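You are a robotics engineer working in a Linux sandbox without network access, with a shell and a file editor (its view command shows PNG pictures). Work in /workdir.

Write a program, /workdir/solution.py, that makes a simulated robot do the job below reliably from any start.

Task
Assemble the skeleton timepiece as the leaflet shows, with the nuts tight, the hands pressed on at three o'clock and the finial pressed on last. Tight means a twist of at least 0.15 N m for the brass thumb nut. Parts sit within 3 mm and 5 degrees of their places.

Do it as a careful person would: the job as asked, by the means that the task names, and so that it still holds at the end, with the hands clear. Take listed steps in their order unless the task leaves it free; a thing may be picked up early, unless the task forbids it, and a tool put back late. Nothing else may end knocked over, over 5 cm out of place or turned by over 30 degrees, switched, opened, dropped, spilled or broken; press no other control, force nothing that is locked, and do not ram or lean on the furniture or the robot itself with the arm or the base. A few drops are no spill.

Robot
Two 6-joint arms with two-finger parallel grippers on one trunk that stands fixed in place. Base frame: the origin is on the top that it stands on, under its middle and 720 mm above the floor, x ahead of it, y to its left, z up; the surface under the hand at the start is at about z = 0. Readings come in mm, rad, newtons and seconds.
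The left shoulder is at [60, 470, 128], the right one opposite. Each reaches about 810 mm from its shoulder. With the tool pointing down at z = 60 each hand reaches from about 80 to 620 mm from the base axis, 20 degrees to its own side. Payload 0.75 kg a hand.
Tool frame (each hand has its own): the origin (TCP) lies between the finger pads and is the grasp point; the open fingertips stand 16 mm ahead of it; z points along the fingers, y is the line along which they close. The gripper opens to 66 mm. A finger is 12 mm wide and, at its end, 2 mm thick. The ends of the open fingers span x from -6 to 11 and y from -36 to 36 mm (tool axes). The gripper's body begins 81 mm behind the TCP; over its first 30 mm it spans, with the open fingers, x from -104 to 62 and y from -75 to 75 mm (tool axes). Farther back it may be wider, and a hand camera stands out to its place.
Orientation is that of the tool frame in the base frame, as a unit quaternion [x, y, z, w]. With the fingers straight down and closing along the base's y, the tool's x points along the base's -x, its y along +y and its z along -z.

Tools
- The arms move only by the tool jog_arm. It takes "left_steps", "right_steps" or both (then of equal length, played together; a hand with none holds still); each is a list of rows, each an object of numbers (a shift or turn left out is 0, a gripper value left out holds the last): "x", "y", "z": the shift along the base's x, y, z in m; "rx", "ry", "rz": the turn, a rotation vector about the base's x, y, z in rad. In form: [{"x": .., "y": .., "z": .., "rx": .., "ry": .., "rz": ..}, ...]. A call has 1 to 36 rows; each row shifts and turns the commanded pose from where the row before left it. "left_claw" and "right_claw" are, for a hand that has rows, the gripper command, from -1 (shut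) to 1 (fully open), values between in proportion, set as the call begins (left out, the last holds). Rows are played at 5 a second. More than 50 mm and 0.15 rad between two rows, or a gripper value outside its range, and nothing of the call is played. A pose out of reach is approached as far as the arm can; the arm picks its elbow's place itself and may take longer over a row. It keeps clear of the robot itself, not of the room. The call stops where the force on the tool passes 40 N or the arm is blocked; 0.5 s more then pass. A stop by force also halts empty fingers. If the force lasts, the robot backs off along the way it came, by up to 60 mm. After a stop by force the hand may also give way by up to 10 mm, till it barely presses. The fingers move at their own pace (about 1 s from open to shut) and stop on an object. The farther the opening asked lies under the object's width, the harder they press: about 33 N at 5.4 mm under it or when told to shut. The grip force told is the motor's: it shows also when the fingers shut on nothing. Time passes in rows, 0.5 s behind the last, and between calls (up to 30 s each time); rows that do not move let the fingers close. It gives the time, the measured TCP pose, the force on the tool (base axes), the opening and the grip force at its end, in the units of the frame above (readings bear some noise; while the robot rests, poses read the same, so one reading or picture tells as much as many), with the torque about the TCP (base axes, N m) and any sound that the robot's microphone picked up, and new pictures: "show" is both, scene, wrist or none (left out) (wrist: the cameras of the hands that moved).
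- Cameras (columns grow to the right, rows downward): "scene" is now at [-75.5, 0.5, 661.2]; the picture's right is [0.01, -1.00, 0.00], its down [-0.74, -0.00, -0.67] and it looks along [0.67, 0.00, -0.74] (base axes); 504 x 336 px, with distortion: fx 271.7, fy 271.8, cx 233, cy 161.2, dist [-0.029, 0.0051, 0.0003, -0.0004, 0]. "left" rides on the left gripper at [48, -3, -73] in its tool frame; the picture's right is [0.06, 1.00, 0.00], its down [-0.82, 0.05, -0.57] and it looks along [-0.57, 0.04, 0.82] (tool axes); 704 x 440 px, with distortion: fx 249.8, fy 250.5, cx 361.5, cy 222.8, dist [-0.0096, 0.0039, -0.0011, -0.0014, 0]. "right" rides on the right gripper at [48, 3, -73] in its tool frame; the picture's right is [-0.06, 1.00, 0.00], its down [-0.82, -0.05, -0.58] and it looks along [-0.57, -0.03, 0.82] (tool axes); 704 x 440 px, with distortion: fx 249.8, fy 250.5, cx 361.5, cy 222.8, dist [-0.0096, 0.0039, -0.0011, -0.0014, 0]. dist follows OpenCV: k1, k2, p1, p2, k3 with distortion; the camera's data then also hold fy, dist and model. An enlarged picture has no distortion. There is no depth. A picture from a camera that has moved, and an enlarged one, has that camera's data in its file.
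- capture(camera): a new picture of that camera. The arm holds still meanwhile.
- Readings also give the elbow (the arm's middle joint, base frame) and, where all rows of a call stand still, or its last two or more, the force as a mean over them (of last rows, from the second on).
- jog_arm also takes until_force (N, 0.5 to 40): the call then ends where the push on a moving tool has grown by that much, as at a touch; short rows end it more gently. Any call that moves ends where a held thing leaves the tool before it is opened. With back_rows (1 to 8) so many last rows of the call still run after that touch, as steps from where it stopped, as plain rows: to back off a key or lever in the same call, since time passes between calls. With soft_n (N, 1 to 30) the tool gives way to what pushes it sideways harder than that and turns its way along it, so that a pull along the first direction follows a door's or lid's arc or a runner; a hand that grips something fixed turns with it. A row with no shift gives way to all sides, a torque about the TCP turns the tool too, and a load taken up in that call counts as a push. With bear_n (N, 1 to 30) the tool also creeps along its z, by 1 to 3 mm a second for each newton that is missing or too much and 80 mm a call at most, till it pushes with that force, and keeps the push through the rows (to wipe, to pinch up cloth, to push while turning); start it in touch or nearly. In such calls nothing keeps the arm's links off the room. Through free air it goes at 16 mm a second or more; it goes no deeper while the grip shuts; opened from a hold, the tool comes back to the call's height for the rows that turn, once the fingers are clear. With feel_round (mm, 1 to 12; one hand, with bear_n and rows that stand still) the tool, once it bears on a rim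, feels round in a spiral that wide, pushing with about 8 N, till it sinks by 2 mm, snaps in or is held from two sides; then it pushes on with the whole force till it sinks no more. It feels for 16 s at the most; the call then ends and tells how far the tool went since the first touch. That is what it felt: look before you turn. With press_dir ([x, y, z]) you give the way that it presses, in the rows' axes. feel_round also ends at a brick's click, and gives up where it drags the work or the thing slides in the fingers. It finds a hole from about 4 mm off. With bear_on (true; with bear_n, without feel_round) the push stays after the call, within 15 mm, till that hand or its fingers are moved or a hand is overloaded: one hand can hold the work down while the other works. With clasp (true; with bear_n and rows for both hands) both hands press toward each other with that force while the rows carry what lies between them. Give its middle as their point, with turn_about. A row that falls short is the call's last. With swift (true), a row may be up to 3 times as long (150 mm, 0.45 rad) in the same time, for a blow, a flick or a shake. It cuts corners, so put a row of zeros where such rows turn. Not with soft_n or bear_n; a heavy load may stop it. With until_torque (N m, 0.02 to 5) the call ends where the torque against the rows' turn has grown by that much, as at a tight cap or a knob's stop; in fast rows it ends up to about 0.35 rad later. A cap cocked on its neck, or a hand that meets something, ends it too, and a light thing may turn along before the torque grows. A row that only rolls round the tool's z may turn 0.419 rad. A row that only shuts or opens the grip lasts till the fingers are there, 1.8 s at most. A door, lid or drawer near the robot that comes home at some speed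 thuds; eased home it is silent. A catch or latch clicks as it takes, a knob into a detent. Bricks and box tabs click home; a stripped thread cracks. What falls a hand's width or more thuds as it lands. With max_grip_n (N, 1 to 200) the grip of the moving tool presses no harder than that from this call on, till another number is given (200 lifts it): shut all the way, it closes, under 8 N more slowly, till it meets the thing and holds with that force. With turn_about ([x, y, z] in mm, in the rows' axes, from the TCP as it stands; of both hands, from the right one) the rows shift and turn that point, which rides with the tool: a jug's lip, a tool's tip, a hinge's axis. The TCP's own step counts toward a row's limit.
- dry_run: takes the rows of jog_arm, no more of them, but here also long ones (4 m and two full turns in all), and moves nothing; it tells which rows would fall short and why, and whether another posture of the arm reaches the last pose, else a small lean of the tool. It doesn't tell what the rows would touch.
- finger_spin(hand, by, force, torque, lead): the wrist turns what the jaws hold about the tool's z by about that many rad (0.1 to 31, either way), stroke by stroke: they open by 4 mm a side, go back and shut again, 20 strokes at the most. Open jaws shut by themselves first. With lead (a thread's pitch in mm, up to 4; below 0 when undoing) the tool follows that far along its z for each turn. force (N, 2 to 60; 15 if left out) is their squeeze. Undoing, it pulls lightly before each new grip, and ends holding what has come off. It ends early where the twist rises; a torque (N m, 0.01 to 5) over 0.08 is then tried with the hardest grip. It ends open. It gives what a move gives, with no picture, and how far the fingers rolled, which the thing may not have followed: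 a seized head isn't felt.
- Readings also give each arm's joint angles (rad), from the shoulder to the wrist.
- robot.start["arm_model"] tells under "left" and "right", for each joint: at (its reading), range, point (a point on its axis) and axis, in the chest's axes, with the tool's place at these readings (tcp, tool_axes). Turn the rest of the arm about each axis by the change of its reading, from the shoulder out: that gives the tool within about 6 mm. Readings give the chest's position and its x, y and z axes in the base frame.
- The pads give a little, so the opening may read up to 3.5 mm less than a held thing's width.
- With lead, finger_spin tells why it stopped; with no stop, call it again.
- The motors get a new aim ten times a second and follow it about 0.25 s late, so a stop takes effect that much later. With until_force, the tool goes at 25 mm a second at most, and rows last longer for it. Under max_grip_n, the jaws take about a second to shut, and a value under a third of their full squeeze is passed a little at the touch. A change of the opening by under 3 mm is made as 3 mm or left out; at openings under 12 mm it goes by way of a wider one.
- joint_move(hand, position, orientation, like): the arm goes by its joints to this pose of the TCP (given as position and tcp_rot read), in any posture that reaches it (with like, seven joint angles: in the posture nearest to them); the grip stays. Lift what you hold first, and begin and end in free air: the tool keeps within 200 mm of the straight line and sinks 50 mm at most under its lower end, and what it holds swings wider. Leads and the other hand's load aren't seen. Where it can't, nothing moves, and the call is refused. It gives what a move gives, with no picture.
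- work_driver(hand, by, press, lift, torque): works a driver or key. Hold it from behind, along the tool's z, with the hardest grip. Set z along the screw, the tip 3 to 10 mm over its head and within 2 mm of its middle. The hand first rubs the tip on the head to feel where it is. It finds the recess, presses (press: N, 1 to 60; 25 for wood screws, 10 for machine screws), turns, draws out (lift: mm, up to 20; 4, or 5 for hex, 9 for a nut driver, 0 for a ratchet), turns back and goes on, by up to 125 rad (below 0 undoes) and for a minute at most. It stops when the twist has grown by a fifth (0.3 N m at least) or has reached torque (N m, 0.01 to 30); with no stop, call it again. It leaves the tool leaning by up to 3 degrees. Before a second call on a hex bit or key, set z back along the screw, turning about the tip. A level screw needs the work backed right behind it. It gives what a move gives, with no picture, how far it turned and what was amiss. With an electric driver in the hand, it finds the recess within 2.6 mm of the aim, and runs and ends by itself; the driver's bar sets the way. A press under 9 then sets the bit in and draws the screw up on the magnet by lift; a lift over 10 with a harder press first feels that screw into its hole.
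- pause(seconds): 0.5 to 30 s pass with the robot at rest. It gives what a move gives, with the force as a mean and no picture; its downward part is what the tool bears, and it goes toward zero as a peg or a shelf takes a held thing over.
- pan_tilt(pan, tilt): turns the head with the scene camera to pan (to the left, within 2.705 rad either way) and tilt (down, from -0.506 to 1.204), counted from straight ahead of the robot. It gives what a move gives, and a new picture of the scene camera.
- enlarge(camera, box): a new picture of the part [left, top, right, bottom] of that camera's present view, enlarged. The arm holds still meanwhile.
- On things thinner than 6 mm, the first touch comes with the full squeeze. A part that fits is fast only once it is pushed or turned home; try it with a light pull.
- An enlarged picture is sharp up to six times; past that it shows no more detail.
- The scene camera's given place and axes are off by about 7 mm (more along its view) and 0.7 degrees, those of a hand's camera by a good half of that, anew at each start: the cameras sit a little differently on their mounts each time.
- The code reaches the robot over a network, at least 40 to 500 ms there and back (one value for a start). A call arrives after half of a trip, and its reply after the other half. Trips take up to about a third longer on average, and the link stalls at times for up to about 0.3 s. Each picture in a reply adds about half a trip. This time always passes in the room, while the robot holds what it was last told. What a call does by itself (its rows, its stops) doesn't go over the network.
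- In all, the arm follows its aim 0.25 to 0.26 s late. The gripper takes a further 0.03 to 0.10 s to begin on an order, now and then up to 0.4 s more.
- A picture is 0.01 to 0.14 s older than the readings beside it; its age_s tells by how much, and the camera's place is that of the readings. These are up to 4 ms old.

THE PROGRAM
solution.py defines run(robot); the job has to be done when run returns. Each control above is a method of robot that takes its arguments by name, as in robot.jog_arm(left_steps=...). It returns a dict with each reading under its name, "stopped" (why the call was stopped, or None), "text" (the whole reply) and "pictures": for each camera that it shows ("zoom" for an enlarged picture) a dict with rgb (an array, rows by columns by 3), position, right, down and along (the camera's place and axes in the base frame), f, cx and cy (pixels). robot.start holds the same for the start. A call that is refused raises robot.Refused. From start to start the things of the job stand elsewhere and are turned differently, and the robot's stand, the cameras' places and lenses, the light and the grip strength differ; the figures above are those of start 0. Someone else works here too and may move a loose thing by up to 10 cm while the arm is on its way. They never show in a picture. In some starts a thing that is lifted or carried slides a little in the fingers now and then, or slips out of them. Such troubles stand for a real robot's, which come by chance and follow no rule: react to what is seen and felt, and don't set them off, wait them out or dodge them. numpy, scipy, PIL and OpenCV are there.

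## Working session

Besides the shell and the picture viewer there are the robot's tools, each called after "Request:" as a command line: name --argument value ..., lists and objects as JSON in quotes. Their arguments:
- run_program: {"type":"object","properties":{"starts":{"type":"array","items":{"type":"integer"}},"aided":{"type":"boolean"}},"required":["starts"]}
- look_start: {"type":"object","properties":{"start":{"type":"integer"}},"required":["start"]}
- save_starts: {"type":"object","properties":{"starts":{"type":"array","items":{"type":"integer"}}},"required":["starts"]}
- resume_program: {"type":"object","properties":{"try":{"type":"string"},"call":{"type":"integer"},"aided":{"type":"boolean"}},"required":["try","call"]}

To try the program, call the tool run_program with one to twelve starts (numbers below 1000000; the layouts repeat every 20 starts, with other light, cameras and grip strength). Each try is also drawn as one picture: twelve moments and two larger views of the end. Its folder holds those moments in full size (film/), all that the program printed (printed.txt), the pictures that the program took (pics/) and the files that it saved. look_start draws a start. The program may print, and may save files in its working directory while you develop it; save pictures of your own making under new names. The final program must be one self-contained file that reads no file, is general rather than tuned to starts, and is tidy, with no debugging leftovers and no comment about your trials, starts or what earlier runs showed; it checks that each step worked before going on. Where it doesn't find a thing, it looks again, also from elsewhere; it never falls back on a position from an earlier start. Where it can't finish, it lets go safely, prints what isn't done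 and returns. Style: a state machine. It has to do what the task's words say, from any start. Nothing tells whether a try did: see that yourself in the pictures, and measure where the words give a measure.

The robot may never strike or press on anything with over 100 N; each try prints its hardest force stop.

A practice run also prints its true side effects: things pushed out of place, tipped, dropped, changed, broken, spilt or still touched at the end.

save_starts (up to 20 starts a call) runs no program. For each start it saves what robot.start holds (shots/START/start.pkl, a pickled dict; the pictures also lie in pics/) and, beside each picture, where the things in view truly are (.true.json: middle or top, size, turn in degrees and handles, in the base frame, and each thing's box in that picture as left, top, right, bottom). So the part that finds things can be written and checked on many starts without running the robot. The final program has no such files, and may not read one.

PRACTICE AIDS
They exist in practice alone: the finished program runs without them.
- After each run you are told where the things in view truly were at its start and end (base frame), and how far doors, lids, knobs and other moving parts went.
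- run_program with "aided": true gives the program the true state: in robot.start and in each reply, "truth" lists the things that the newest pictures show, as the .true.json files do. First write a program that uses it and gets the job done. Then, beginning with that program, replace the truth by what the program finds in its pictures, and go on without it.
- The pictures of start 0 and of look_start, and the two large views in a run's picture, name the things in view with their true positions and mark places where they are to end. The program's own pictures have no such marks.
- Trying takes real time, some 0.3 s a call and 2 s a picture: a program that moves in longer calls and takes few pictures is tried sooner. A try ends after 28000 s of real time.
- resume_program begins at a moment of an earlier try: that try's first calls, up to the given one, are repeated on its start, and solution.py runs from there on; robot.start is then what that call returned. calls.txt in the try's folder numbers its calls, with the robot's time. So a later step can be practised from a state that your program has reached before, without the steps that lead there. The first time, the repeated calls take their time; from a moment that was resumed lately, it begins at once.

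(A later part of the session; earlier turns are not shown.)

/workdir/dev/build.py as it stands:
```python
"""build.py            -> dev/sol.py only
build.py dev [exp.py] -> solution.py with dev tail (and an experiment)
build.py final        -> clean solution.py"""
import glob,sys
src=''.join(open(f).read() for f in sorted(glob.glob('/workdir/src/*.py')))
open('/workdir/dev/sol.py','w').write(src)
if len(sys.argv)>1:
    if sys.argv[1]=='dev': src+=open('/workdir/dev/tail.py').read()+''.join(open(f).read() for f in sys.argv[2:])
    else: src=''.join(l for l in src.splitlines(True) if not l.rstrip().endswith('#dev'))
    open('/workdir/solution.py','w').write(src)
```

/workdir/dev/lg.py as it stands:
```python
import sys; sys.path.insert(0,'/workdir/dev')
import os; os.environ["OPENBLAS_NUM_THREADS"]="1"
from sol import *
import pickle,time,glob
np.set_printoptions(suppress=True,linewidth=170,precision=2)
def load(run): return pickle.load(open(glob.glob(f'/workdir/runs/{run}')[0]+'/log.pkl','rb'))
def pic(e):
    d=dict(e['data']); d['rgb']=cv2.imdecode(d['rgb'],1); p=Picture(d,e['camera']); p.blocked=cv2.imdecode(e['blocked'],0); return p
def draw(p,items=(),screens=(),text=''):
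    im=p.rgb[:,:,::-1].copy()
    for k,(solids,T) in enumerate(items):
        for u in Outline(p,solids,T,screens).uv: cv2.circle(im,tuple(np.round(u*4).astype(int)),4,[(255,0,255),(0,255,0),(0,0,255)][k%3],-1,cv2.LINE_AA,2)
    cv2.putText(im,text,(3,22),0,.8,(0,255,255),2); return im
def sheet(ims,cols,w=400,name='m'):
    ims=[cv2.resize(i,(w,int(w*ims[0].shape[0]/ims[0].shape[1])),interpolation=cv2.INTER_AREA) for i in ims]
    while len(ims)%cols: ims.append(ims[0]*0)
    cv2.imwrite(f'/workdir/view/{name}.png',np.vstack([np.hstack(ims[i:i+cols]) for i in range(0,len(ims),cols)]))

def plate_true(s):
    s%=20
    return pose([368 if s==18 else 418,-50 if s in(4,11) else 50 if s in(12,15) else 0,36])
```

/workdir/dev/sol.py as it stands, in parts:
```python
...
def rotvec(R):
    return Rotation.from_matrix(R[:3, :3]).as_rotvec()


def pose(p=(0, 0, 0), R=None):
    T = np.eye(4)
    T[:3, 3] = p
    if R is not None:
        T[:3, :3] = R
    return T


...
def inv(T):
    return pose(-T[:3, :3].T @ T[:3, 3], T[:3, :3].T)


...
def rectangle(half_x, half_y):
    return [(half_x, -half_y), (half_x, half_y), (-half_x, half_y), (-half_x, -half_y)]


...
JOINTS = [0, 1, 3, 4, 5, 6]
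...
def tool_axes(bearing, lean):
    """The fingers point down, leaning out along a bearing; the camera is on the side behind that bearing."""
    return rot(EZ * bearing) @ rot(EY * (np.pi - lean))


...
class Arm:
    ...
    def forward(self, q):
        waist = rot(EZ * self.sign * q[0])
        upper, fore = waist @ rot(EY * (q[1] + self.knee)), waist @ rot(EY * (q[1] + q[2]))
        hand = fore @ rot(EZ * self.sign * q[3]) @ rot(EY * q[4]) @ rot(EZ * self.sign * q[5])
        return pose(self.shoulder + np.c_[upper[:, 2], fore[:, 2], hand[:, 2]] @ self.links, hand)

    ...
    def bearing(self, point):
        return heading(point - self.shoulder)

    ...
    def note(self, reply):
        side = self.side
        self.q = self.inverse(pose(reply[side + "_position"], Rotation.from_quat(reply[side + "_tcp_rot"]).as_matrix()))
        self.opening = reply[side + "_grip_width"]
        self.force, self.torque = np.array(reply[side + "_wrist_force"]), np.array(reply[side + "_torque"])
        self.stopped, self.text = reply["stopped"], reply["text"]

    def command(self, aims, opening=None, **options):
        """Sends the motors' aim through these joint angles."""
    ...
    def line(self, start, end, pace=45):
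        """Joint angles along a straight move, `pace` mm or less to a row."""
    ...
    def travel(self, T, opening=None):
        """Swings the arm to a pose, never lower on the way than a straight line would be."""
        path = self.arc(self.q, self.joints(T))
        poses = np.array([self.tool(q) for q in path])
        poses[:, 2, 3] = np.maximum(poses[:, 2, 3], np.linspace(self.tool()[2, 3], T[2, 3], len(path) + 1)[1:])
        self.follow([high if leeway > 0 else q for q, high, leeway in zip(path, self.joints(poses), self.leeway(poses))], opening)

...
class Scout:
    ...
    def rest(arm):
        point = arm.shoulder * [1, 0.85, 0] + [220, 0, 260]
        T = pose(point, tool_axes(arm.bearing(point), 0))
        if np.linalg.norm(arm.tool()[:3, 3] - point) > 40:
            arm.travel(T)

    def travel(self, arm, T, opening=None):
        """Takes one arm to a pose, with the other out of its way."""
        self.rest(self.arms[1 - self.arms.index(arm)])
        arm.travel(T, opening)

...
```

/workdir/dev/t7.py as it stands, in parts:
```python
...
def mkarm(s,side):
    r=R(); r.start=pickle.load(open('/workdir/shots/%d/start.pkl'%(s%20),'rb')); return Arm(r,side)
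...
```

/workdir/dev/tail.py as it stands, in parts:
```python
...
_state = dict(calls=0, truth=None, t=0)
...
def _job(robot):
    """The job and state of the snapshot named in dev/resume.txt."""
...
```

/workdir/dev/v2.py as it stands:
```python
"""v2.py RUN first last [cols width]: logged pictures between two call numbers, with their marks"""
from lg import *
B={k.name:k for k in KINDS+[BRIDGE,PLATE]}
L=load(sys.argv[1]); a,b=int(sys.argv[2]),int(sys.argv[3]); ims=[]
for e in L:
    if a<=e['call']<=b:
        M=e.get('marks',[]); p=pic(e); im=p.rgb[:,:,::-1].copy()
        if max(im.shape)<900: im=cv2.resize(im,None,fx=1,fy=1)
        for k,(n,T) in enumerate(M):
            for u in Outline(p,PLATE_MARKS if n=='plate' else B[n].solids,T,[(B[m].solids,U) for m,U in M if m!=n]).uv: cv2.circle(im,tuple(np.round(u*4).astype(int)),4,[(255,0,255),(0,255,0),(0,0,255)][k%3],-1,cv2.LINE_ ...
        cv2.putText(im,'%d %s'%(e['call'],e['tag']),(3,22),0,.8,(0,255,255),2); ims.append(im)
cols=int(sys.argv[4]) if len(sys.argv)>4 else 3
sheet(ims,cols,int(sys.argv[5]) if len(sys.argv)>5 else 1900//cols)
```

Request:
resume_program --try "013_start3" --call 123 --aided true

```text
start 3: the program ran to its end; ended at 182 s after 27 calls; force stops 0; side effects: none; picture: runs/014_start3/film.png
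truly, at the start (base frame, mm): mainspring barrel middle [521.0, 343.0, 32.0], turned 81.0 degrees; center wheel middle [361.0, 331.0, 32.0], turned -102.0 degrees; third wheel middle [440.0, 265.0, 32.0], turned -180.0 degrees; fourth wheel middle [468.0, 183.0, 32.0], turned 139.0 degrees; escape wheel middle [234.0, 163.0, 32.0], turned -163.0 degrees; pallet anchor middle [346.0, 191.0, 32.0], turned 37.0 degrees; brass pillar middle [306.0, 335.0, 33.0], turned -90.0 degrees; brass pillar middle [211.0, 112.0, 33.0], turned 12.0 degrees; bridge bar middle [281.0, 0.0, 24.0], turned -90.0 degrees; clock face middle [412.0, -378.0, 18.0], turned 155.0 degrees; bell stem middle [448.0, -209.0, 35.0], turned 77.0 degrees; steel bell middle [481.0, -270.0, 20.0], turned -90.0 degrees; brass thumb nut middle [326.0, -190.0, 17.0], turned -90.0 degrees; brass thumb nut middle [326.0, -260.0, 17.0], turned -90.0 degrees; brass thumb nut middle [316.0, -330.0, 17.0], turned -90.0 degrees; short hour pointer middle [366.0, -209.0, 15.0], turned 63.0 degrees
truly, at the end (base frame, mm): mainspring barrel middle [396.0, 76.0, 58.0], turned 11.0 degrees; center wheel middle [361.0, 331.0, 32.0], turned -102.0 degrees; fourth wheel middle [468.0, 183.0, 32.0], turned 139.0 degrees; escape wheel middle [234.0, 163.0, 32.0], turned -163.0 degrees; pallet anchor middle [346.0, 191.0, 32.0], turned 38.0 degrees; brass pillar middle [306.0, 335.0, 33.0], turned -90.0 degrees; bridge bar middle [281.0, 0.0, 24.0], turned -90.0 degrees; clock face middle [412.0, -378.0, 18.0], turned 155.0 degrees; bell stem middle [448.0, -209.0, 35.0], turned 77.0 degrees; steel bell middle [481.0, -270.0, 20.0], turned -90.0 degrees; brass thumb nut middle [326.0, -190.0, 17.0], turned -90.0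 degrees; brass thumb nut middle [326.0, -260.0, 17.0], turned -90.0 degrees; brass thumb nut middle [316.0, -330.0, 17.0], turned -90.0 degrees; short hour pointer middle [366.0, -209.0, 15.0], turned 63.0 degrees; long minute pointer middle [501.0, -404.0, 5.0], turned 143.0 degrees; brass finial middle [486.0, -321.0, 17.0], turned 110.0 degrees
#123 == mainspring barrel left cost 0.14 pitch 0 h 24.33
#127 find 0.97 [522.4 345.6  10.4] [ 0.5  0.7 -0.4] 0.12
#129 find 0.95 [522.2 345.6  10. ] [-0.1 -0.  -0.3] 0.13
#129 above [ 0.1 -0.4  0.7]
#130 at [-0.5  0.7 -1.3] [ 0.9 -0.2  3. ]
#131 at [-0.5  0.  -0.5] [1.  0.2 2.2]
#132 shut 10.80 11.50 [-0.1 -0.3  0.7] [0.4 0.1 4.6]
#134 held 0.88 pad [ 0.3  0.2 -0.1] turn [-0.  -0.2 -0. ] opening 10.80
#137 held 0.93 pad [-0.  -0.  -0.1] turn [ 0.1 -0.1  0. ] opening 10.80
#137 plate 0.84 130 [-1.  -0.4 -1.4] [ 0.1  0.2 -0.1]
#137 offset [ 4.8  0.3 25.3] tilt [ 0.3 -1.3 -0.2] [ 10.3 -13.4   0.8]
#139 held 0.96 pad [0. 0. 0.] turn [-0.  0.  0.] opening 10.80
#139 plate 0.82 118 [ 0.3 -0.3  0.1] [ 0.   0.1 -0.1]
#139 offset [ 1.   0.1 10.2] tilt [-0.1  0.   0.1] [-0.1  2.6  0.5]
#141 held 0.91 pad [ 0.  -0.  -0.1] turn [ 0. -0. -0.] opening 10.80
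#141 plate 0.80 116 [-0.1  0.   0.2] [ 0.1  0.1 -0. ]
#141 offset [-0.8 -0.1  6.4] tilt [ 0.1 -0.1 -0.2] [ 10.3 -12.8   0.2]
#143 held 0.93 pad [-0. -0.  0.] turn [-0. -0. -0.] opening 10.80
#143 plate 0.81 118 [-0.3 -0.1 -0.4] [ 0.2  0.1 -0.1]
#143 offset [ 0.3 -0.1  5.2] tilt [ 0.  -0.2  0.3] [ 0.  -1.7  2.3]
#145 held 0.89 pad [ 0. -0. -0.] turn [-0. -0. -0.] opening 10.80
#145 plate 0.77 114 [-0.   0.   0.2] [ 0.1  0.2 -0.1]
#145 offset [ 0.3  0.8 -9.3] tilt [ 0.1  0.1 -0.3] [ 0.6 -1.7  1.7]
#147 held 0.91 pad [ 0.1  0.  -0. ] turn [0. 0. 0.] opening 10.80
#147 plate 0.76 119 [0.2 0.1 0.5] [0.  0.1 0. ]
#147 offset [ -0.5   0.9 -37.2] tilt [-0.  -0.   0.1] [ 0.4 -1.   1.2]
calls 150 pictures 9 robot time 181.6 wall 49 cpu 5
```

```bash
cd /workdir/dev && python v2.py 014_start3 120 150 3 600; cd ..; echo 11 > dev/stop.txt; cat runs/014_start3/snaps.txt; head -3 runs/014_start3/calls.txt; tail -2 runs/014_start3/calls.txt; echo "014_start3 150" > dev/resume.txt
```

```text
123 choose 0
134 align 0
150 choose 1
1 2.5 s jog_arm
2 4.8 s jog_arm
3 6.2 s jog_arm
149 180.5 s jog_arm
150 181.6 s jog_arm
```

View /workdir/view/m.png

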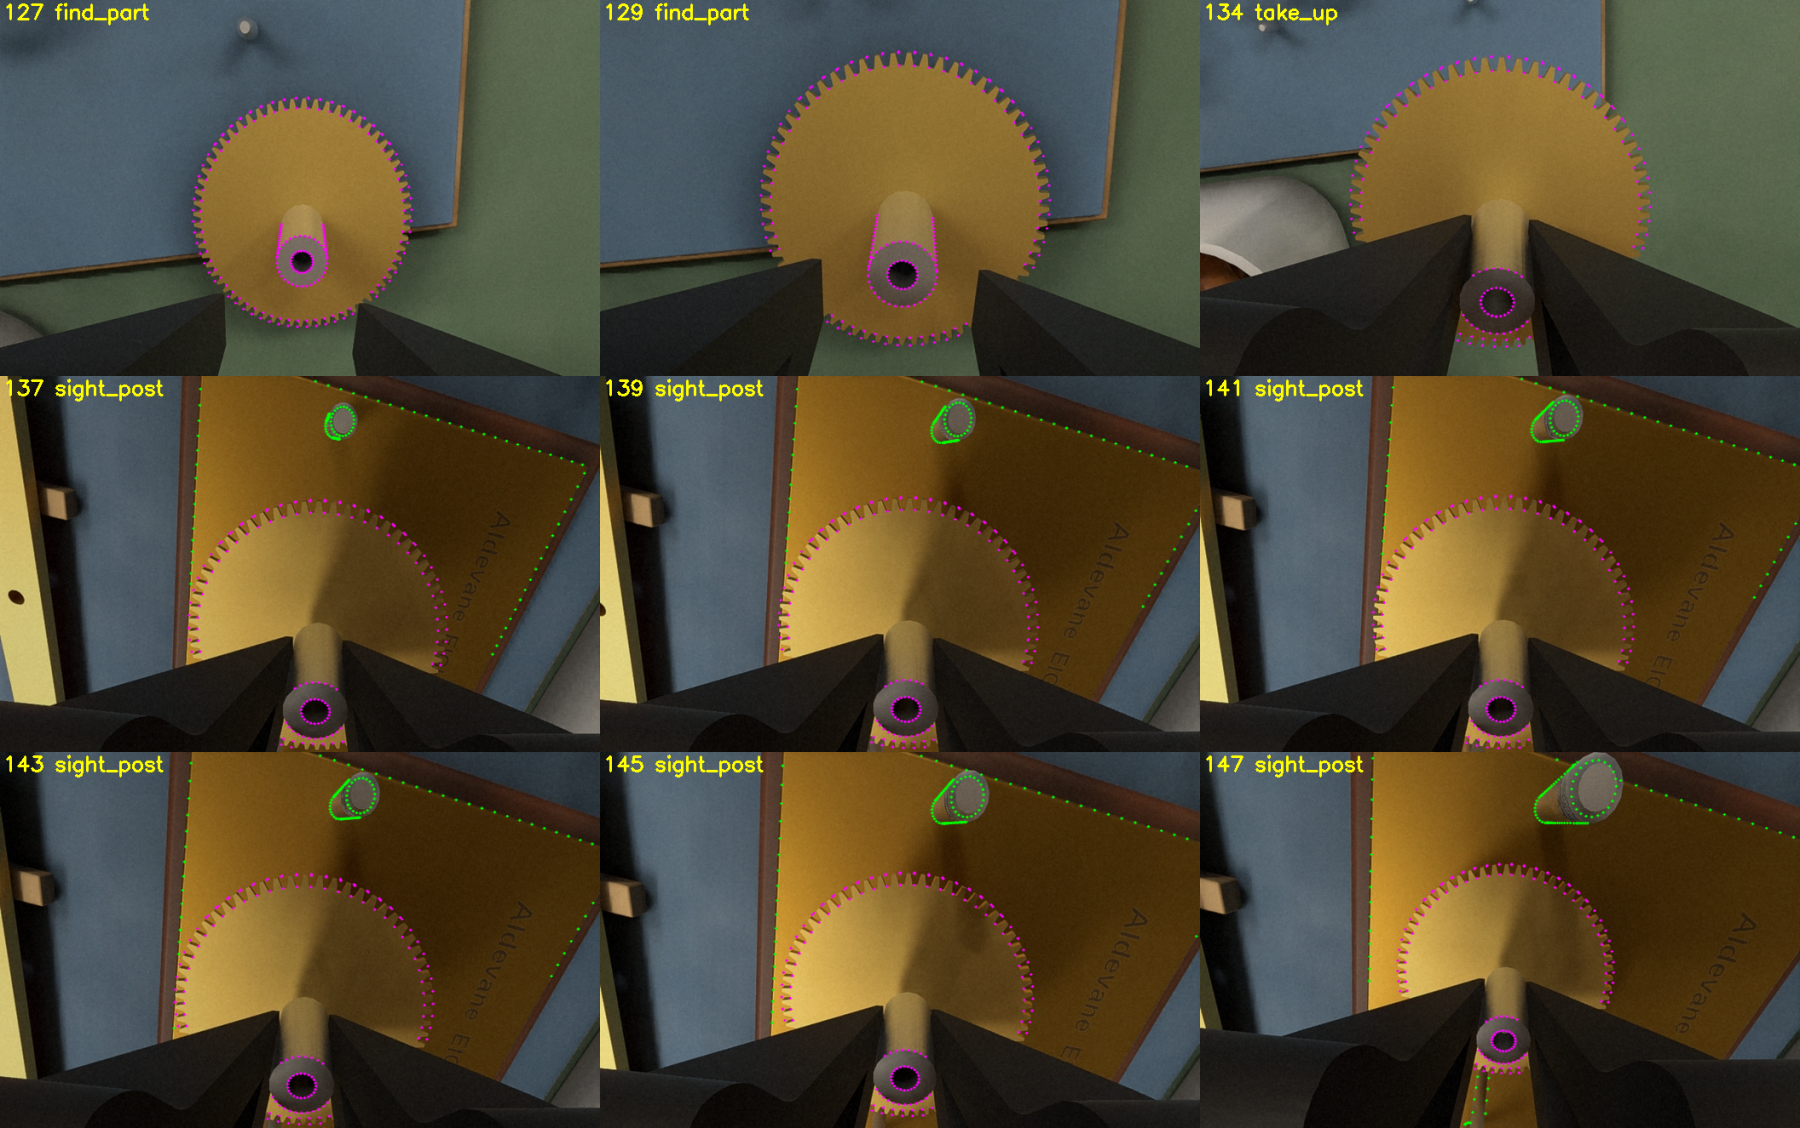

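Request:
resume_program --try "014_start3" --call 150 --aided true

```text
start 3: the program ran to its end; ended at 213 s after 30 calls; force stops 0; side effects: ck center is still touched; picture: runs/015_start3/film.png
truly, at the start (base frame, mm): mainspring barrel middle [521.0, 343.0, 32.0], turned 81.0 degrees; center wheel middle [361.0, 331.0, 32.0], turned -102.0 degrees; third wheel middle [440.0, 265.0, 32.0], turned -180.0 degrees; fourth wheel middle [468.0, 183.0, 32.0], turned 139.0 degrees; escape wheel middle [234.0, 163.0, 32.0], turned -163.0 degrees; pallet anchor middle [346.0, 191.0, 32.0], turned 37.0 degrees; brass pillar middle [306.0, 335.0, 33.0], turned -90.0 degrees; brass pillar middle [211.0, 112.0, 33.0], turned 12.0 degrees; bridge bar middle [281.0, 0.0, 24.0], turned -90.0 degrees; clock face middle [412.0, -378.0, 18.0], turned 155.0 degrees; bell stem middle [448.0, -209.0, 35.0], turned 77.0 degrees; steel bell middle [481.0, -270.0, 20.0], turned -90.0 degrees; brass thumb nut middle [326.0, -190.0, 17.0], turned -90.0 degrees; brass thumb nut middle [326.0, -260.0, 17.0], turned -90.0 degrees; brass thumb nut middle [316.0, -330.0, 17.0], turned -90.0 degrees; short hour pointer middle [366.0, -209.0, 15.0], turned 63.0 degrees
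truly, at the end (base frame, mm): mainspring barrel middle [396.0, 76.0, 58.0], turned 14.0 degrees; center wheel middle [396.0, 38.0, 148.0], turned -131.0 degrees; third wheel middle [440.0, 265.0, 32.0], turned -180.0 degrees; fourth wheel middle [468.0, 183.0, 32.0], turned 139.0 degrees; escape wheel middle [234.0, 163.0, 32.0], turned -163.0 degrees; brass pillar middle [306.0, 335.0, 33.0], turned -90.0 degrees; brass pillar middle [211.0, 112.0, 33.0], turned 12.0 degrees; bridge bar middle [281.0, 0.0, 24.0], turned -90.0 degrees; clock face middle [412.0, -378.0, 18.0], turned 155.0 degrees; bell stem middle [448.0, -209.0, 35.0], turned 77.0 degrees; steel bell middle [481.0, -270.0, 20.0], turned -90.0 degrees; brass thumb nut middle [326.0, -190.0, 17.0], turned -90.0 degrees; brass thumb nut middle [326.0, -260.0, 17.0], turned -90.0 degrees; brass thumb nut middle [316.0, -330.0, 17.0], turned -90.0 degrees; long minute pointer middle [501.0, -404.0, 5.0], turned 143.0 degrees; brass finial middle [486.0, -321.0, 17.0], turned 110.0 degrees
#150 == center wheel left cost 0.35 pitch 10 h 27.67
#153 find 0.86 [362.3 332.1   9.7] [-0.3  0.4 -0.3] 0.13
#155 find 0.88 [362.4 332.3   9.6] [ 0.1  0.1 -0.1] 0.11
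#158 above [-0.2 -0.2  2.7]
#159 at [ 1.5 -0.  -0.7] [1.5 1.3 4.6]
#162 at [-1.1 -0.   3.7] [-1.3  1.6  2. ]
#163 shut 10.10 11.50 [ 0.1 -0.5  4.1] [-2.7  1.8  1.3]
#165 held 0.45 pad [-2.4  0.5 -0.3] turn [-0.9 -3.6  0.1] opening 10.10
#168 held 0.49 pad [ 0.1  0.1 -0.2] turn [-0.1 -0.4 -0. ] opening 10.10
#168 plate 0.73 199 [ 0.3 -0.1  0. ] [-0.1  0.2 -0.2]
#168 offset [ 2.6 -5.6 28. ] tilt [-0.3 -1.6 -0.1] [ 10.7 -13.2   4. ]
#170 held 0.49 pad [ 1.3  0.2 -1.2] turn [-0.6  2.3  0. ] opening 10.10
#170 plate 0.76 177 [-0.2 -0.1 -0.5] [ 0.   0.2 -0.2]
#170 offset [ 0.   5.  11.2] tilt [1.1 1.9 0.2] [ 11.  -15.8   3.6]
#172 held 0.46 pad [ 0.  -0.  -0.2] turn [ 0.1 -0.2 -0. ] opening 10.10
#172 plate 0.73 189 [ 0.1  0.2 -0.2] [-0.   0.2 -0.2]
#172 offset [-1.   0.7  5. ] tilt [-0.2 -0.2 -0. ] [ 11.3 -14.6   2.9]
#174 held 0.49 pad [-1.1  0.1  0.5] turn [-0.4 -2.7  0.1] opening 10.10
#174 plate 0.79 202 [ 0.2 -0.3  0.4] [-0.1  0.2 -0.2]
#174 offset [-2.1  1.4 -1.7] tilt [ 0.  -1.4 -0.1] [-9.2 12.8 -4.9]
#176 held 0.46 pad [-0.  -0.   0.1] turn [ 0.1  0.1 -0. ] opening 10.10
#176 plate 0.73 178 [ 0.  -0.1 -0.8] [ 0.1  0.3 -0.2]
#176 offset [-1.  -0.9  3.2] tilt [-0.1 -0.   0.4] [-10.7  12.   -5.6]
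#178 held 0.47 pad [-0.7  0.   0.7] turn [-0.2 -0.9  0. ] opening 10.10
#178 plate 0.70 194 [0.  0.2 0.4] [ 0.1  0.2 -0.2]
#178 offset [ 1.6 -2.2  2.5] tilt [-0.3 -1.2 -0. ] [ 1.1 -2.6  2.7]
#180 held 0.48 pad [ 0.4 -0.2 -0.2] turn [ 0.7  1.1 -0.1] opening 10.10
#180 plate 0.66 187 [ 0.   0.  -0.5] [ 0.2  0.2 -0.3]
#180 offset [ 2.2 -2.5 -2. ] tilt [-0.8 -0.  -0. ] [-3.6  4.4  2.4]
Traceback (most recent call last):
  File "solution.py", line 1783, in run
    _main(_Spy(robot))
    ~~~~~^^^^^^^^^^^^^
  File "solution.py", line 1776, in _main
    job, state = _job(robot); job.run(state)
                              ~~~~~~~^^^^^^^
  File "solution.py", line 1601, in run
    state = getattr(self, state.name.lower())()
  File "solution.py", line 1638, in insert
    self.handling.insert(self.step)
    ~~~~~~~~~~~~~~~~~~~~^^^^^^^^^^^
  File "solution.py", line 1577, in insert
    raise Mishap("the part did not go on its post")
<run_path>.Mishap: the part did not go on its post
calls 180 pictures 10 robot time 212.6 wall 45 cpu 6
```

```bash
cd /workdir/dev && python v2.py 015_start3 155 172 3 630; python - <<'EOF'
from lg import *
import gzip
L=load('015_start3')
d=pickle.load(gzip.open('/workdir/runs/015_start3/snap_150.pkl'))
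for a in d['scout']['arms']: print(a['play']*1000, a['knee'])
for e in L: print(e['call'],e['q'].round(3),((e['aim']-e['q'])*1000).round(1))
EOF
```

```text
[ 5.58 14.12  1.7   1.    5.94  7.57] 0.19591682614808575
[ 4.14 13.39  2.31  2.44  4.95  3.63] 0.19591236854665972
153 [ 0.47 -0.08  2.15 -0.07  0.92  0.04] [ 18.4  23.7   0.1 -26.4 -11.3  37.7]
155 [ 0.47 -0.05  2.16 -0.07  0.87  0.05] [  3.7  23.7   0.9 -29.2 -12.6  38.9]
165 [ 0.48 -0.18  1.89 -0.08  1.27  0.06] [  8.9  -3.    2.1 -22.3 -17.6  15.2]
168 [ 0.93  0.71  0.61 -0.04  1.7  -0.03] [  6.6 -45.8  50.7 -18.8 -34.1  -3. ]
170 [ 0.92  0.68  0.73 -0.03  1.65 -0.03] [  1.1 -36.7  33.6 -19.9 -25.5  -0.7]
172 [ 0.92  0.63  0.83 -0.02  1.55 -0.04] [ 13.1 -30.4  21.3 -21.3 -19.6   0.9]
174 [ 0.92  0.65  0.82 -0.03  1.57 -0.04] [ 11.2  -8.1  17.  -22.7 -24.6  16.2]
176 [ 0.92  0.7   0.72 -0.02  1.65 -0.03] [ -2.6  -8.7  16.7 -18.3 -23.1   7.8]
178 [ 0.92  0.7   0.71 -0.02  1.64 -0.04] [ -2.8  -9.4  24.  -17.5 -18.5  -7.2]
180 [ 0.91  0.7   0.73 -0.02  1.62 -0.04] [ -1.3  -6.4  31.8 -17.5 -18.5  -4.8]
```

View /workdir/view/m.png

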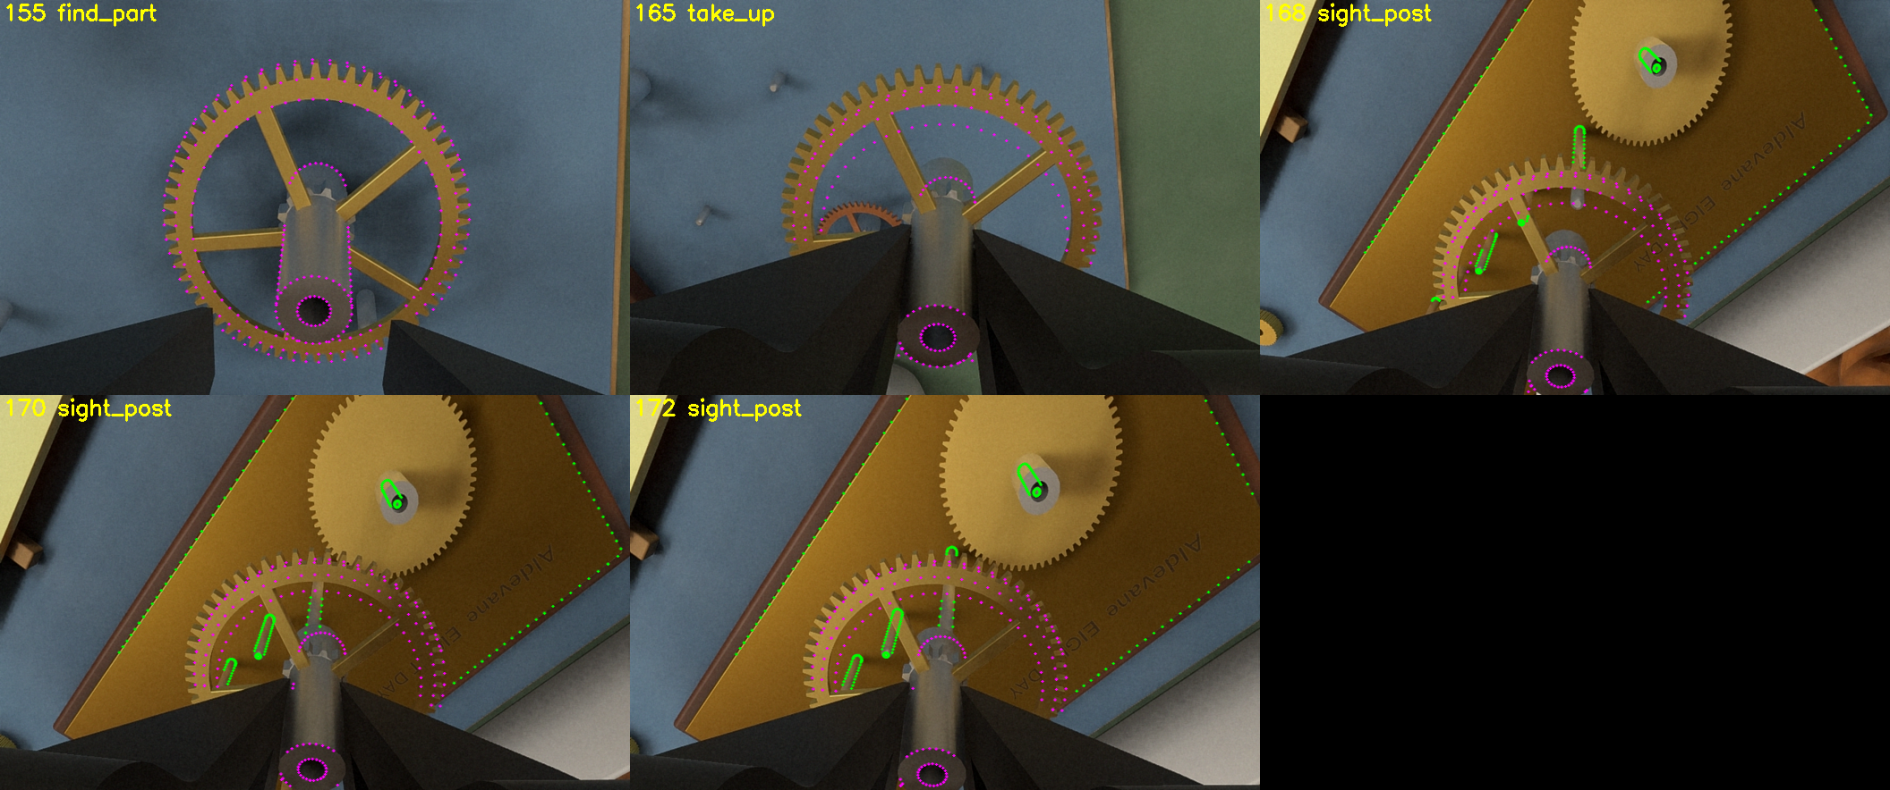

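```bash
cd /workdir/dev && python - <<'EOF'
from lg import *
from t7 import mkarm
for run in ('013_start3','013_start1'):
  L=load(run); A={s:mkarm(int(run.split('start')[1]),s) for s in ('left','right')}
  for e in L:
    if e['side']=='left' and (e['wide'] or e['tag']!='sight_plate'):
        a=A[e['side']]; X,Y=a.forward(e['aim']),a.forward(e['q'])
        print(e['call'],e['q'].round(2),((e['aim']-e['q'])*1000).round(0),(X-Y)[:3,3].round(1),(rotvec(X@inv(Y))*1000).round(0))
EOF
```

```text
4 [ 0.29 -0.42  1.85  0.02  1.71 -0.02] [ 18.  -5.  31. -17. -30.  14.] [ 0.1 -0.8 -7.9] [ 15. -10.  -1.]
6 [ 0.29 -0.42  1.85  0.02  1.7  -0.02] [ 19.  -3.  30. -18. -24.  15.] [-0.5 -0.7 -8.3] [18. -2. -2.]
8 [ 1.32  0.56  0.69 -0.45  1.76  1.18] [ -4.   8. -18.   5.   8.  10.] [ 1.5 -0.4  0.7] [-8.  4. 15.]
11 [ 0.86  0.4   1.1  -0.03  1.41 -0.03] [  3. -34.  34. -19. -26.  -1.] [-0.8  4.1  6.9] [ -7. -32.  -4.]
14 [ 0.82  0.2   1.47  0.18  1.02 -0.55] [ -1. -24.  23. -19. -32.   7.] [2.7 3.8 5.5] [-12. -33.  12.]
17 [ 1.15  0.51  1.13 -0.47  1.14  0.84] [  4.  14. -23. -15.  10.  19.] [ 2.1 -2.8  1.3] [ -4. -12.  15.]
20 [ 0.76  0.66  0.48  0.09  1.92 -0.79] [  3. -58. 110. -26. -78. -14.] [ 1.5  2.5 -1. ] [ -2. -35.  -2.]
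23 [ 1.07  0.43  0.76 -0.26  1.75  0.65] [  9. -25.  23. -14.  -7.  22.] [-3.9  3.2  6. ] [ -8. -15.  15.]
58 [ 1.38 -0.01  1.48 -0.17  1.68  1.29] [-1. 11. -9.  6. -1.  4.] [-0.3 -3.3 -1.5] [-1.  6.  4.]
60 [ 0.99  0.2   1.16 -0.12  1.74  0.9 ] [-4.  8. -3. -2. -0. -1.] [ 2.4 -0.3 -2.5] [5. 1. 3.]
62 [ 0.8   0.53  0.7  -0.18  1.8   0.69] [  1.   7. -13.  -9.   8.  -4.] [1.  0.2 0.6] [ 7. -4. -1.]
64 [ 0.25  0.13  1.22 -0.07  1.68  0.17] [  4. -20.  30. -15. -19.   4.] [-2.9  2.  -0.6] [ 12. -13.   1.]
66 [ 0.4  -0.37  1.79 -0.08  1.62  0.31] [ 15.  -5.  27. -19. -16.  18.] [-1.5  0.5 -6.7] [18. -3.  4.]
68 [ 0.85 -0.76  2.04 -0.14  1.81  0.75] [27. -8. 34. -8. -7. 33.] [-3.3  0.9 -8.7] [15.  4.  7.]
70 [ 1.25 -0.07  1.89 -0.08  1.36  1.18] [  1.  23. -10.   8. -12.  -0.] [-0.1 -6.  -4.9] [-1.  8. -0.]
72 [ 1.33  0.07  1.68 -0.06  1.41  1.25] [  1.  19.  -8.   9. -11.   2.] [-1.1 -5.3 -4.9] [-2.  9.  1.]
74 [ 1.26  0.24  1.47 -0.06  1.45  1.18] [ -8.  15. -12.   7.  -7.  -8.] [ 3.2 -3.9 -2.9] [-6.  6. -0.]
76 [ 0.7  -0.41  2.14 -0.05  1.37  0.62] [ -5.  11.   7.  -4. -13.  -5.] [ 2.4  0.7 -4.6] [ 7.  1. -1.]
78 [ 0.87  0.05  1.76 -0.06  1.38  0.79] [  7.  20. -14.  -7.  -4.  12.] [ 2.5 -4.8 -3.1] [ 5. -5.  3.]
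80 [ 0.57  0.09  1.66 -0.06  1.39  0.5 ] [ -2.  20. -15.  -7.  -7.  -2.] [ 6.1 -1.4 -3.5] [ 6. -5. -2.]
82 [ 0.7   0.33  1.33 -0.06  1.48  0.62] [ 10.  15. -17. -12.   1.  21.] [ 1.9 -4.5 -1.8] [ 7. -9. 10.]
84 [ 0.33  0.16  1.54 -0.05  1.41  0.26] [  4.  -2.  -2. -12.  -4.   4.] [1.4 0.5 1.4] [  9. -11.  -2.]
86 [ 0.55 -0.25  2.02 -0.06  1.37  0.48] [ 12.  10.  11. -13. -19.  14.] [ 0.7 -1.6 -6. ] [11. -5. -2.]
4 [ 0.3  -0.42  1.86  0.01  1.7  -0.01] [ 10.  -8.  20. -13. -14.   6.] [-1.3  0.8 -4. ] [12. -6. -2.]
6 [ 0.3  -0.42  1.86  0.01  1.7  -0.01] [ 10.  -8.  19. -13. -15.   6.] [-1.1  0.8 -4. ] [12. -7. -2.]
8 [ 1.3   0.55  0.71 -0.44  1.75  1.16] [-4. -7.  7.  5. -3. 12.] [0.7 1.3 1.2] [-9.  3. 11.]
11 [ 0.84  0.35  1.21 -0.02  1.34 -0.03] [  1. -22.   7. -17.  -8.   4.] [1.  2.9 9.4] [ -7. -27.   3.]
14 [ 0.81  0.24  1.42  0.19  1.04 -0.49] [  1. -25.  14. -24. -24.  10.] [2.4 3.1 8.9] [-10. -38.  10.]
17 [ 1.2   0.41  1.3  -0.59  1.06  1.03] [  2.  11. -23.  -8.  11.   8.] [ 2.  -2.8  2.9] [-4. -8.  9.]
20 [ 0.71  0.49  0.83  0.16  1.7  -0.81] [  4. -14.  18. -23. -30.  -4.] [3.4 0.5 1.9] [ -1. -35.   3.]
23 [ 1.06  0.45  0.73 -0.26  1.76  0.74] [  4. -21.  -9.  -8.   8.   6.] [-2.6  3.7 13.5] [-18. -17.   6.]
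58 [ 1.35 -0.02  1.51 -0.18  1.67  1.33] [-5.  2. -1.  8. -7.  2.] [ 0.5 -1.6 -0.8] [-8.  6.  5.]
60 [ 0.97  0.2   1.19 -0.12  1.72  0.95] [-3.  3. -3.  2.  0. -1.] [ 1.2 -0.1 -0.4] [-1.  2.  2.]
62 [ 0.78  0.53  0.71 -0.18  1.79  0.74] [-0.  1. -6. -7.  2. -1.] [1.1 0.8 1.5] [ 2. -7.  1.]
64 [ 0.23  0.14  1.25 -0.06  1.65  0.22] [  1. -15.   7.  -9.  -3.  -2.] [-2.1  1.8  4.1] [  6. -13.  -2.]
66 [ 0.36 -0.35  1.78 -0.08  1.62  0.34] [ 14.  -5.  14. -18.  -5.  15.] [-1.8  0.5 -2.7] [16. -4.  3.]
68 [ 0.8  -0.78  2.05 -0.13  1.81  0.77] [11.  3. 20. -5. -6. 14.] [-0.4  0.  -6.2] [14.  7.  3.]
70 [ 1.27 -0.12  1.91 -0.16  1.36  1.29] [  1.  15. -10.   4.  -7.   0.] [ 0.2 -4.9 -2.1] [-3.  3. -1.]
72 [ 1.35  0.18  1.52 -0.15  1.45  1.35] [  1.   9. -13.   8.  -2.   2.] [-1.1 -4.1  0.1] [-8.  7.  2.]
74 [ 0.82 -0.28  2.   -0.11  1.33  0.82] [  1.  -2.  13.  -5. -12.   5.] [-0.2  1.  -3.1] [ 2. -4.  1.]
76 [ 0.8  -0.52  2.22 -0.13  1.39  0.8 ] [ 0.  9. 12. -5. -8.  6.] [ 0.1  1.3 -5.3] [12.  5.  4.]
78 [ 0.71 -0.14  1.94 -0.12  1.31  0.71] [ -4.  22. -19.   2.  -2.   0.] [ 5.2 -3.5 -1.3] [-2.  2.  4.]
80 [ 1.01 -0.09  1.84 -0.14  1.36  1.02] [  4.  15. -13.   2.   1.   6.] [ 0.8 -4.1 -1.3] [2. 3. 3.]
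82 [ 0.74  0.25  1.42 -0.11  1.42  0.73] [ -1.  17. -27.  -2.  11.   0.] [ 3.9 -2.5  0.6] [ 3. -0.  2.]
84 [ 0.25  0.13  1.56 -0.06  1.36  0.25] [  2. -13.   9. -14.  -9.   3.] [-0.4  2.   2.8] [  9. -16.  -1.]
86 [ 0.18  0.1   1.62 -0.07  1.34  0.18] [  2. -11.   6. -15.  -8.   3.] [-0.   2.3  2.6] [ 12. -15.  -2.]
88 [ 0.26  0.04  1.69 -0.08  1.33  0.25] [ 10. -10.   7. -15.  -4.  16.] [-1.2 -0.5  2. ] [ 10. -12.   4.]
90 [ 0.2   0.02  1.71 -0.06  1.33  0.2 ] [  4.  -9.   6. -15.  -8.   9.] [-0.   1.3  1.9] [ 12. -15.   1.]
92 [ 0.29 -0.39  2.11 -0.08  1.33  0.29] [ 12.   0.  13. -16. -14.  16.] [-0.2  0.1 -3.7] [13. -6. -0.]
138 [ 1.36  0.19  1.53 -0.18  1.42  1.35] [ -3.   8. -12.   9.  -3.   3.] [ 0.5 -3.8  0.3] [-10.   7.   7.]
```

```bash
cd /workdir && cat > dev/e2.py <<'EOF'


def _experiment(robot):
    job, _ = _job(robot)
    out = []
    for arm, places in zip(job.scout.arms, ([((396, 38, 170), 0.17), ((396, 75, 150), 0), ((330, 250, 100), 0)], [((456, -50, 170), 0.35), ((396, -106, 150), 0)])):
        job.scout.rest(job.scout.arms[0]); job.scout.rest(job.scout.arms[1])
        T = arm.forward(arm.q)
        r = robot.joint_move(hand=arm.side, position=[float(v) for v in T[:3, 3]], orientation=[float(v) for v in Rotation.from_matrix(T[:3, :3]).as_quat()], like=[float(v) for v in _state['last'][arm.side + '_joint angles']])
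        print(r['text'][:700]); arm.aim = arm.q.copy(); arm.note(r); print('after joint_move', (arm.aim - arm.q) * 1000)
        for p, lean in places:
            p = np.array(p, float)
            arm.travel(pose(p, tool_axes(arm.bearing(p), lean)))
            here = arm.aim.copy()
            for k in list(range(0, 44, 4)) + list(range(36, -12, -4)) + list(range(-4, 40, 4)):
                arm.command([here + (k - 20) / 1000 * np.array([1, 1, -1, 1, 1, 1])])
                out.append((arm.side, tuple(p), arm.aim.copy(), arm.q.copy(), np.array(_state['last'][arm.side + '_joint angles']), arm.force, _state['t']))
            for k in range(3):
                arm.note(robot.pause(seconds=0.7)); out.append((arm.side, tuple(p), arm.aim.copy(), arm.q.copy(), np.array(_state['last'][arm.side + '_joint angles']), arm.force, _state['t']))
    _pk.dump(out, open('fric.pkl', 'wb'))
EOF
python dev/build.py dev dev/e2.py
```

```text
(no output)
```

Request:
resume_program --try "014_start3" --call 150

```text
start 3: the program ran to its end; ended at 372 s after 194 calls; force stops 0; side effects: none; picture: runs/016_start3/film.png
truly, at the start (base frame, mm): mainspring barrel middle [521.0, 343.0, 32.0], turned 81.0 degrees; center wheel middle [361.0, 331.0, 32.0], turned -102.0 degrees; third wheel middle [440.0, 265.0, 32.0], turned -180.0 degrees; fourth wheel middle [468.0, 183.0, 32.0], turned 139.0 degrees; escape wheel middle [234.0, 163.0, 32.0], turned -163.0 degrees; pallet anchor middle [346.0, 191.0, 32.0], turned 37.0 degrees; brass pillar middle [306.0, 335.0, 33.0], turned -90.0 degrees; brass pillar middle [211.0, 112.0, 33.0], turned 12.0 degrees; bridge bar middle [281.0, 0.0, 24.0], turned -90.0 degrees; clock face middle [412.0,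 -378.0, 18.0], turned 155.0 degrees; bell stem middle [448.0, -209.0, 35.0], turned 77.0 degrees; steel bell middle [481.0, -270.0, 20.0], turned -90.0 degrees; brass thumb nut middle [326.0, -190.0, 17.0], turned -90.0 degrees; brass thumb nut middle [326.0, -260.0, 17.0], turned -90.0 degrees; brass thumb nut middle [316.0, -330.0, 17.0], turned -90.0 degrees; short hour pointer middle [366.0, -209.0, 15.0], turned 63.0 degrees
truly, at the end (base frame, mm): mainspring barrel middle [396.0, 76.0, 58.0], turned 14.0 degrees; center wheel middle [361.0, 331.0, 32.0], turned -102.0 degrees; third wheel middle [440.0, 265.0, 32.0], turned -180.0 degrees; fourth wheel middle [468.0, 183.0, 32.0], turned 139.0 degrees; escape wheel middle [234.0, 163.0, 32.0], turned -163.0 degrees; pallet anchor middle [346.0, 191.0, 32.0], turned 38.0 degrees; brass pillar middle [306.0, 335.0, 33.0], turned -90.0 degrees; brass pillar middle [211.0, 112.0, 33.0], turned 12.0 degrees; bridge bar middle [281.0, 0.0, 24.0], turned -90.0 degrees; clock face middle [412.0, -378.0, 18.0], turned 155.0 degrees; bell stem middle [448.0, -209.0, 35.0], turned 77.0 degrees; steel bell middle [481.0, -270.0, 20.0], turned -90.0 degrees; long minute pointer middle [501.0, -404.0, 5.0], turned 143.0 degrees; brass finial middle [486.0, -321.0, 17.0], turned 110.0 degrees; timepiece back plate middle [418.0, 0.0, 68.0], turned -90.0 degrees; clock job board middle [366.0, 0.0, 12.0], turned -90.0 degrees
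t: 185.5
left_position: [280.9, 405.7, 268.9]
left_tcp_rot: [0.193, 0.981, 0.024, 0.025]
left_wrist_force: [0.4, -0.4, 1.5]
left_torque: [-0.02, -0.03, 0.03]
left_grip_width: 19.9
left_gripper_force: 0.0
left_joint angles: [0.332, -0.445, 0.0, 1.871, -0.056, 1.674, -0.063]
left_elbow: [-11.0, 495.0, 424.0]
right_position: [281.6, -405.4, 260.0]
right_tcp_rot: [-0.106, 0.994, -0.036, -0.005]
right_wrist_force: [1.1, 0.4, -1.3]
right_torque: [-0.03, -0.04, -0.07]
right_grip_width: 65.8
right_gripper_force: 0.0
right_joint angles: [0.342, -0.401, 0.0, 1.866, -0.07, 1.705, 0.122]
right_elbow: [1.0, -491.0, 427.1]
chest position: [-0.0, -0.1, 128.1]
chest axes: [[1.0, 0.0, 0.0], [0.0, 1.0, 0.0], 
after joint_move [ 3.49 -1.17 -2.89 -2.96 -1.43  3.05]
t: 298.7
left_position: [279.4, 397.9, 263.5]
left_tcp_rot: [0.191, 0.981, 0.024, -0.01]
left_wrist_force: [-0.8, -1.5, -4.6]
left_torque: [-0.06, -0.04, 0.1]
left_grip_width: 19.9
left_gripper_force: 0.0
left_joint angles: [0.356, -0.4, 0.0, 1.852, -0.045, 1.716, -0.035]
left_elbow: [2.0, 491.1, 428.0]
right_position: [280.8, -405.1, 259.5]
right_tcp_rot: [-0.107, 0.994, -0.036, -0.006]
right_wrist_force: [0.1, 1.0, 4.1]
right_torque: [-0.02, 0.12, 0.09]
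right_grip_width: 65.8
right_gripper_force: 0.1
right_joint angles: [0.344, -0.403, 0.0, 1.869, -0.068, 1.703, 0.12]
right_elbow: [1.1, -491.1, 427.1]
chest position: [-0.0, -0.1, 128.1]
chest axes: [[1.0, 0.0, 0.0], [0.0, 1.0, 0.0], [0.0, 
after joint_move [-1.28  2.85 -3.5  -1.96  1.15  2.41]
calls 344 pictures 0 robot time 371.7 wall 130 cpu 1
```

```bash
cd /workdir/dev && python - <<'EOF'
from lg import *
D=pickle.load(open('/workdir/runs/016_start3/fric.pkl','rb'))
n=len(D)//5
im=np.full((5*200,6*300,3),255,np.uint8)
for b in range(5):
    R=D[b*n:(b+1)*n]; aim=np.array([r[2] for r in R]); q=np.array([r[3] for r in R]); jq=np.array([r[4] for r in R])[:,JOINTS]
    print(R[0][0],R[0][1],q[0].round(2),'q-jq',((q-jq)*1000).mean(0).round(1),((q-jq)*1000).std(0).round(1))
    lag=(aim-q)*1000
    print('  up',lag[9:11].mean(0).round(1),'down',lag[21:23].mean(0).round(1),'up',lag[32:34].mean(0).round(1),'paused',lag[-1].round(1))
    for j in range(6):
        x=(aim[:,j]-aim[5,j])*1000; y=(q[:,j]-aim[5,j])*1000
        P=np.c_[j*300+150+x*3.5,b*200+100-y*3.5].astype(np.int32)
        cv2.line(im,(j*300+50,b*200+200),(j*300+250,b*200),(200,200,200)); cv2.polylines(im,[P],False,(255,0,0))
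        for p in P: cv2.circle(im,tuple(p),2,(0,0,255),-1)
        cv2.rectangle(im,(j*300,b*200),(j*300+300,b*200+200),(0,0,0))
cv2.imwrite('/workdir/view/m.png',im)
EOF
```

```text
left (np.float64(396.0), np.float64(38.0), np.float64(170.0)) [ 0.94  0.63  0.91 -0.07  1.47 -0.06] q-jq [-0.2 -0.9  1.9 -0.1 -1.8  0.8] [0.7 1.1 2.  1.  1.8 1.2]
  up [  7.3  -9.1 -19.   -0.2   1.3   3.4] down [ -3.9 -36.2  -5.7  -5.    0.3  -3.8] up [  6.1  -8.8 -16.9   4.4  -0.4   4.3] paused [  7.  -14.   -8.1   0.1  -7.8   7.7]
left (np.float64(396.0), np.float64(75.0), np.float64(150.0)) [ 0.87  0.59  0.93 -0.07  1.61 -0.07] q-jq [-0.1 -1.3  2.6  0.5 -2.2  1.2] [0.7 1.3 2.1 1.  1.8 1.1]
  up [  5.9  -9.7 -12.1   3.4  -1.9   3.5] down [ -6.3 -32.8  -6.6  -1.9   0.3  -6.6] up [  4.3 -10.1 -12.9   5.5  -0.8   1.3] paused [  2.5 -12.6 -10.7   0.4   0.2  -0.1]
left (np.float64(330.0), np.float64(250.0), np.float64(100.0)) [ 0.7   0.05  1.94 -0.07  1.13 -0.06] q-jq [-0.4 -0.3  0.7  0.1 -1.4  0.3] [0.8 0.8 0.9 1.2 1.1 1.2]
  up [  5.9  -2.8 -18.6   3.7   5.4   4.3] down [ -6.  -23.6  -1.3  -3.8  -1.3  -5.4] up [  5.9  -4.4 -17.6   3.2   2.1   6.4] paused [  4.6  -7.7 -13.9   4.7  -0.5   6.7]
right (np.float64(456.0), np.float64(-50.0), np.float64(170.0)) [ 0.83  0.61  1.   -0.09  1.23  0.12] q-jq [ 0.1 -0.6  1.1 -0.1 -1.7  1.2] [0.5 0.9 1.5 1.2 1.6 1.4]
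  up [  6.  -10.3 -18.9   5.1   1.1   3.3] down [ -7.3 -37.6   0.9   0.   -8.5  -4. ] up [  6.5 -12.1 -17.2   2.6  -0.4   1.5] paused [  5.5 -15.1 -10.3   2.   -4.1   1. ]
right (np.float64(396.0), np.float64(-106.0), np.float64(150.0)) [ 0.85  0.48  1.12 -0.09  1.53  0.11] q-jq [ 0.1  0.4  0.2  0.1 -1.   1.3] [0.7 0.9 1.3 1.1 1.3 1. ]
  up [  7.2  -7.  -18.7   2.5   2.2   3.4] down [ -5.7 -37.4   0.5  -4.6  -3.5  -5.3] up [  6.6  -7.5 -19.8   2.2   2.6   4.8] paused [  5.5  -9.  -15.1   1.8  -1.    3.1]
```

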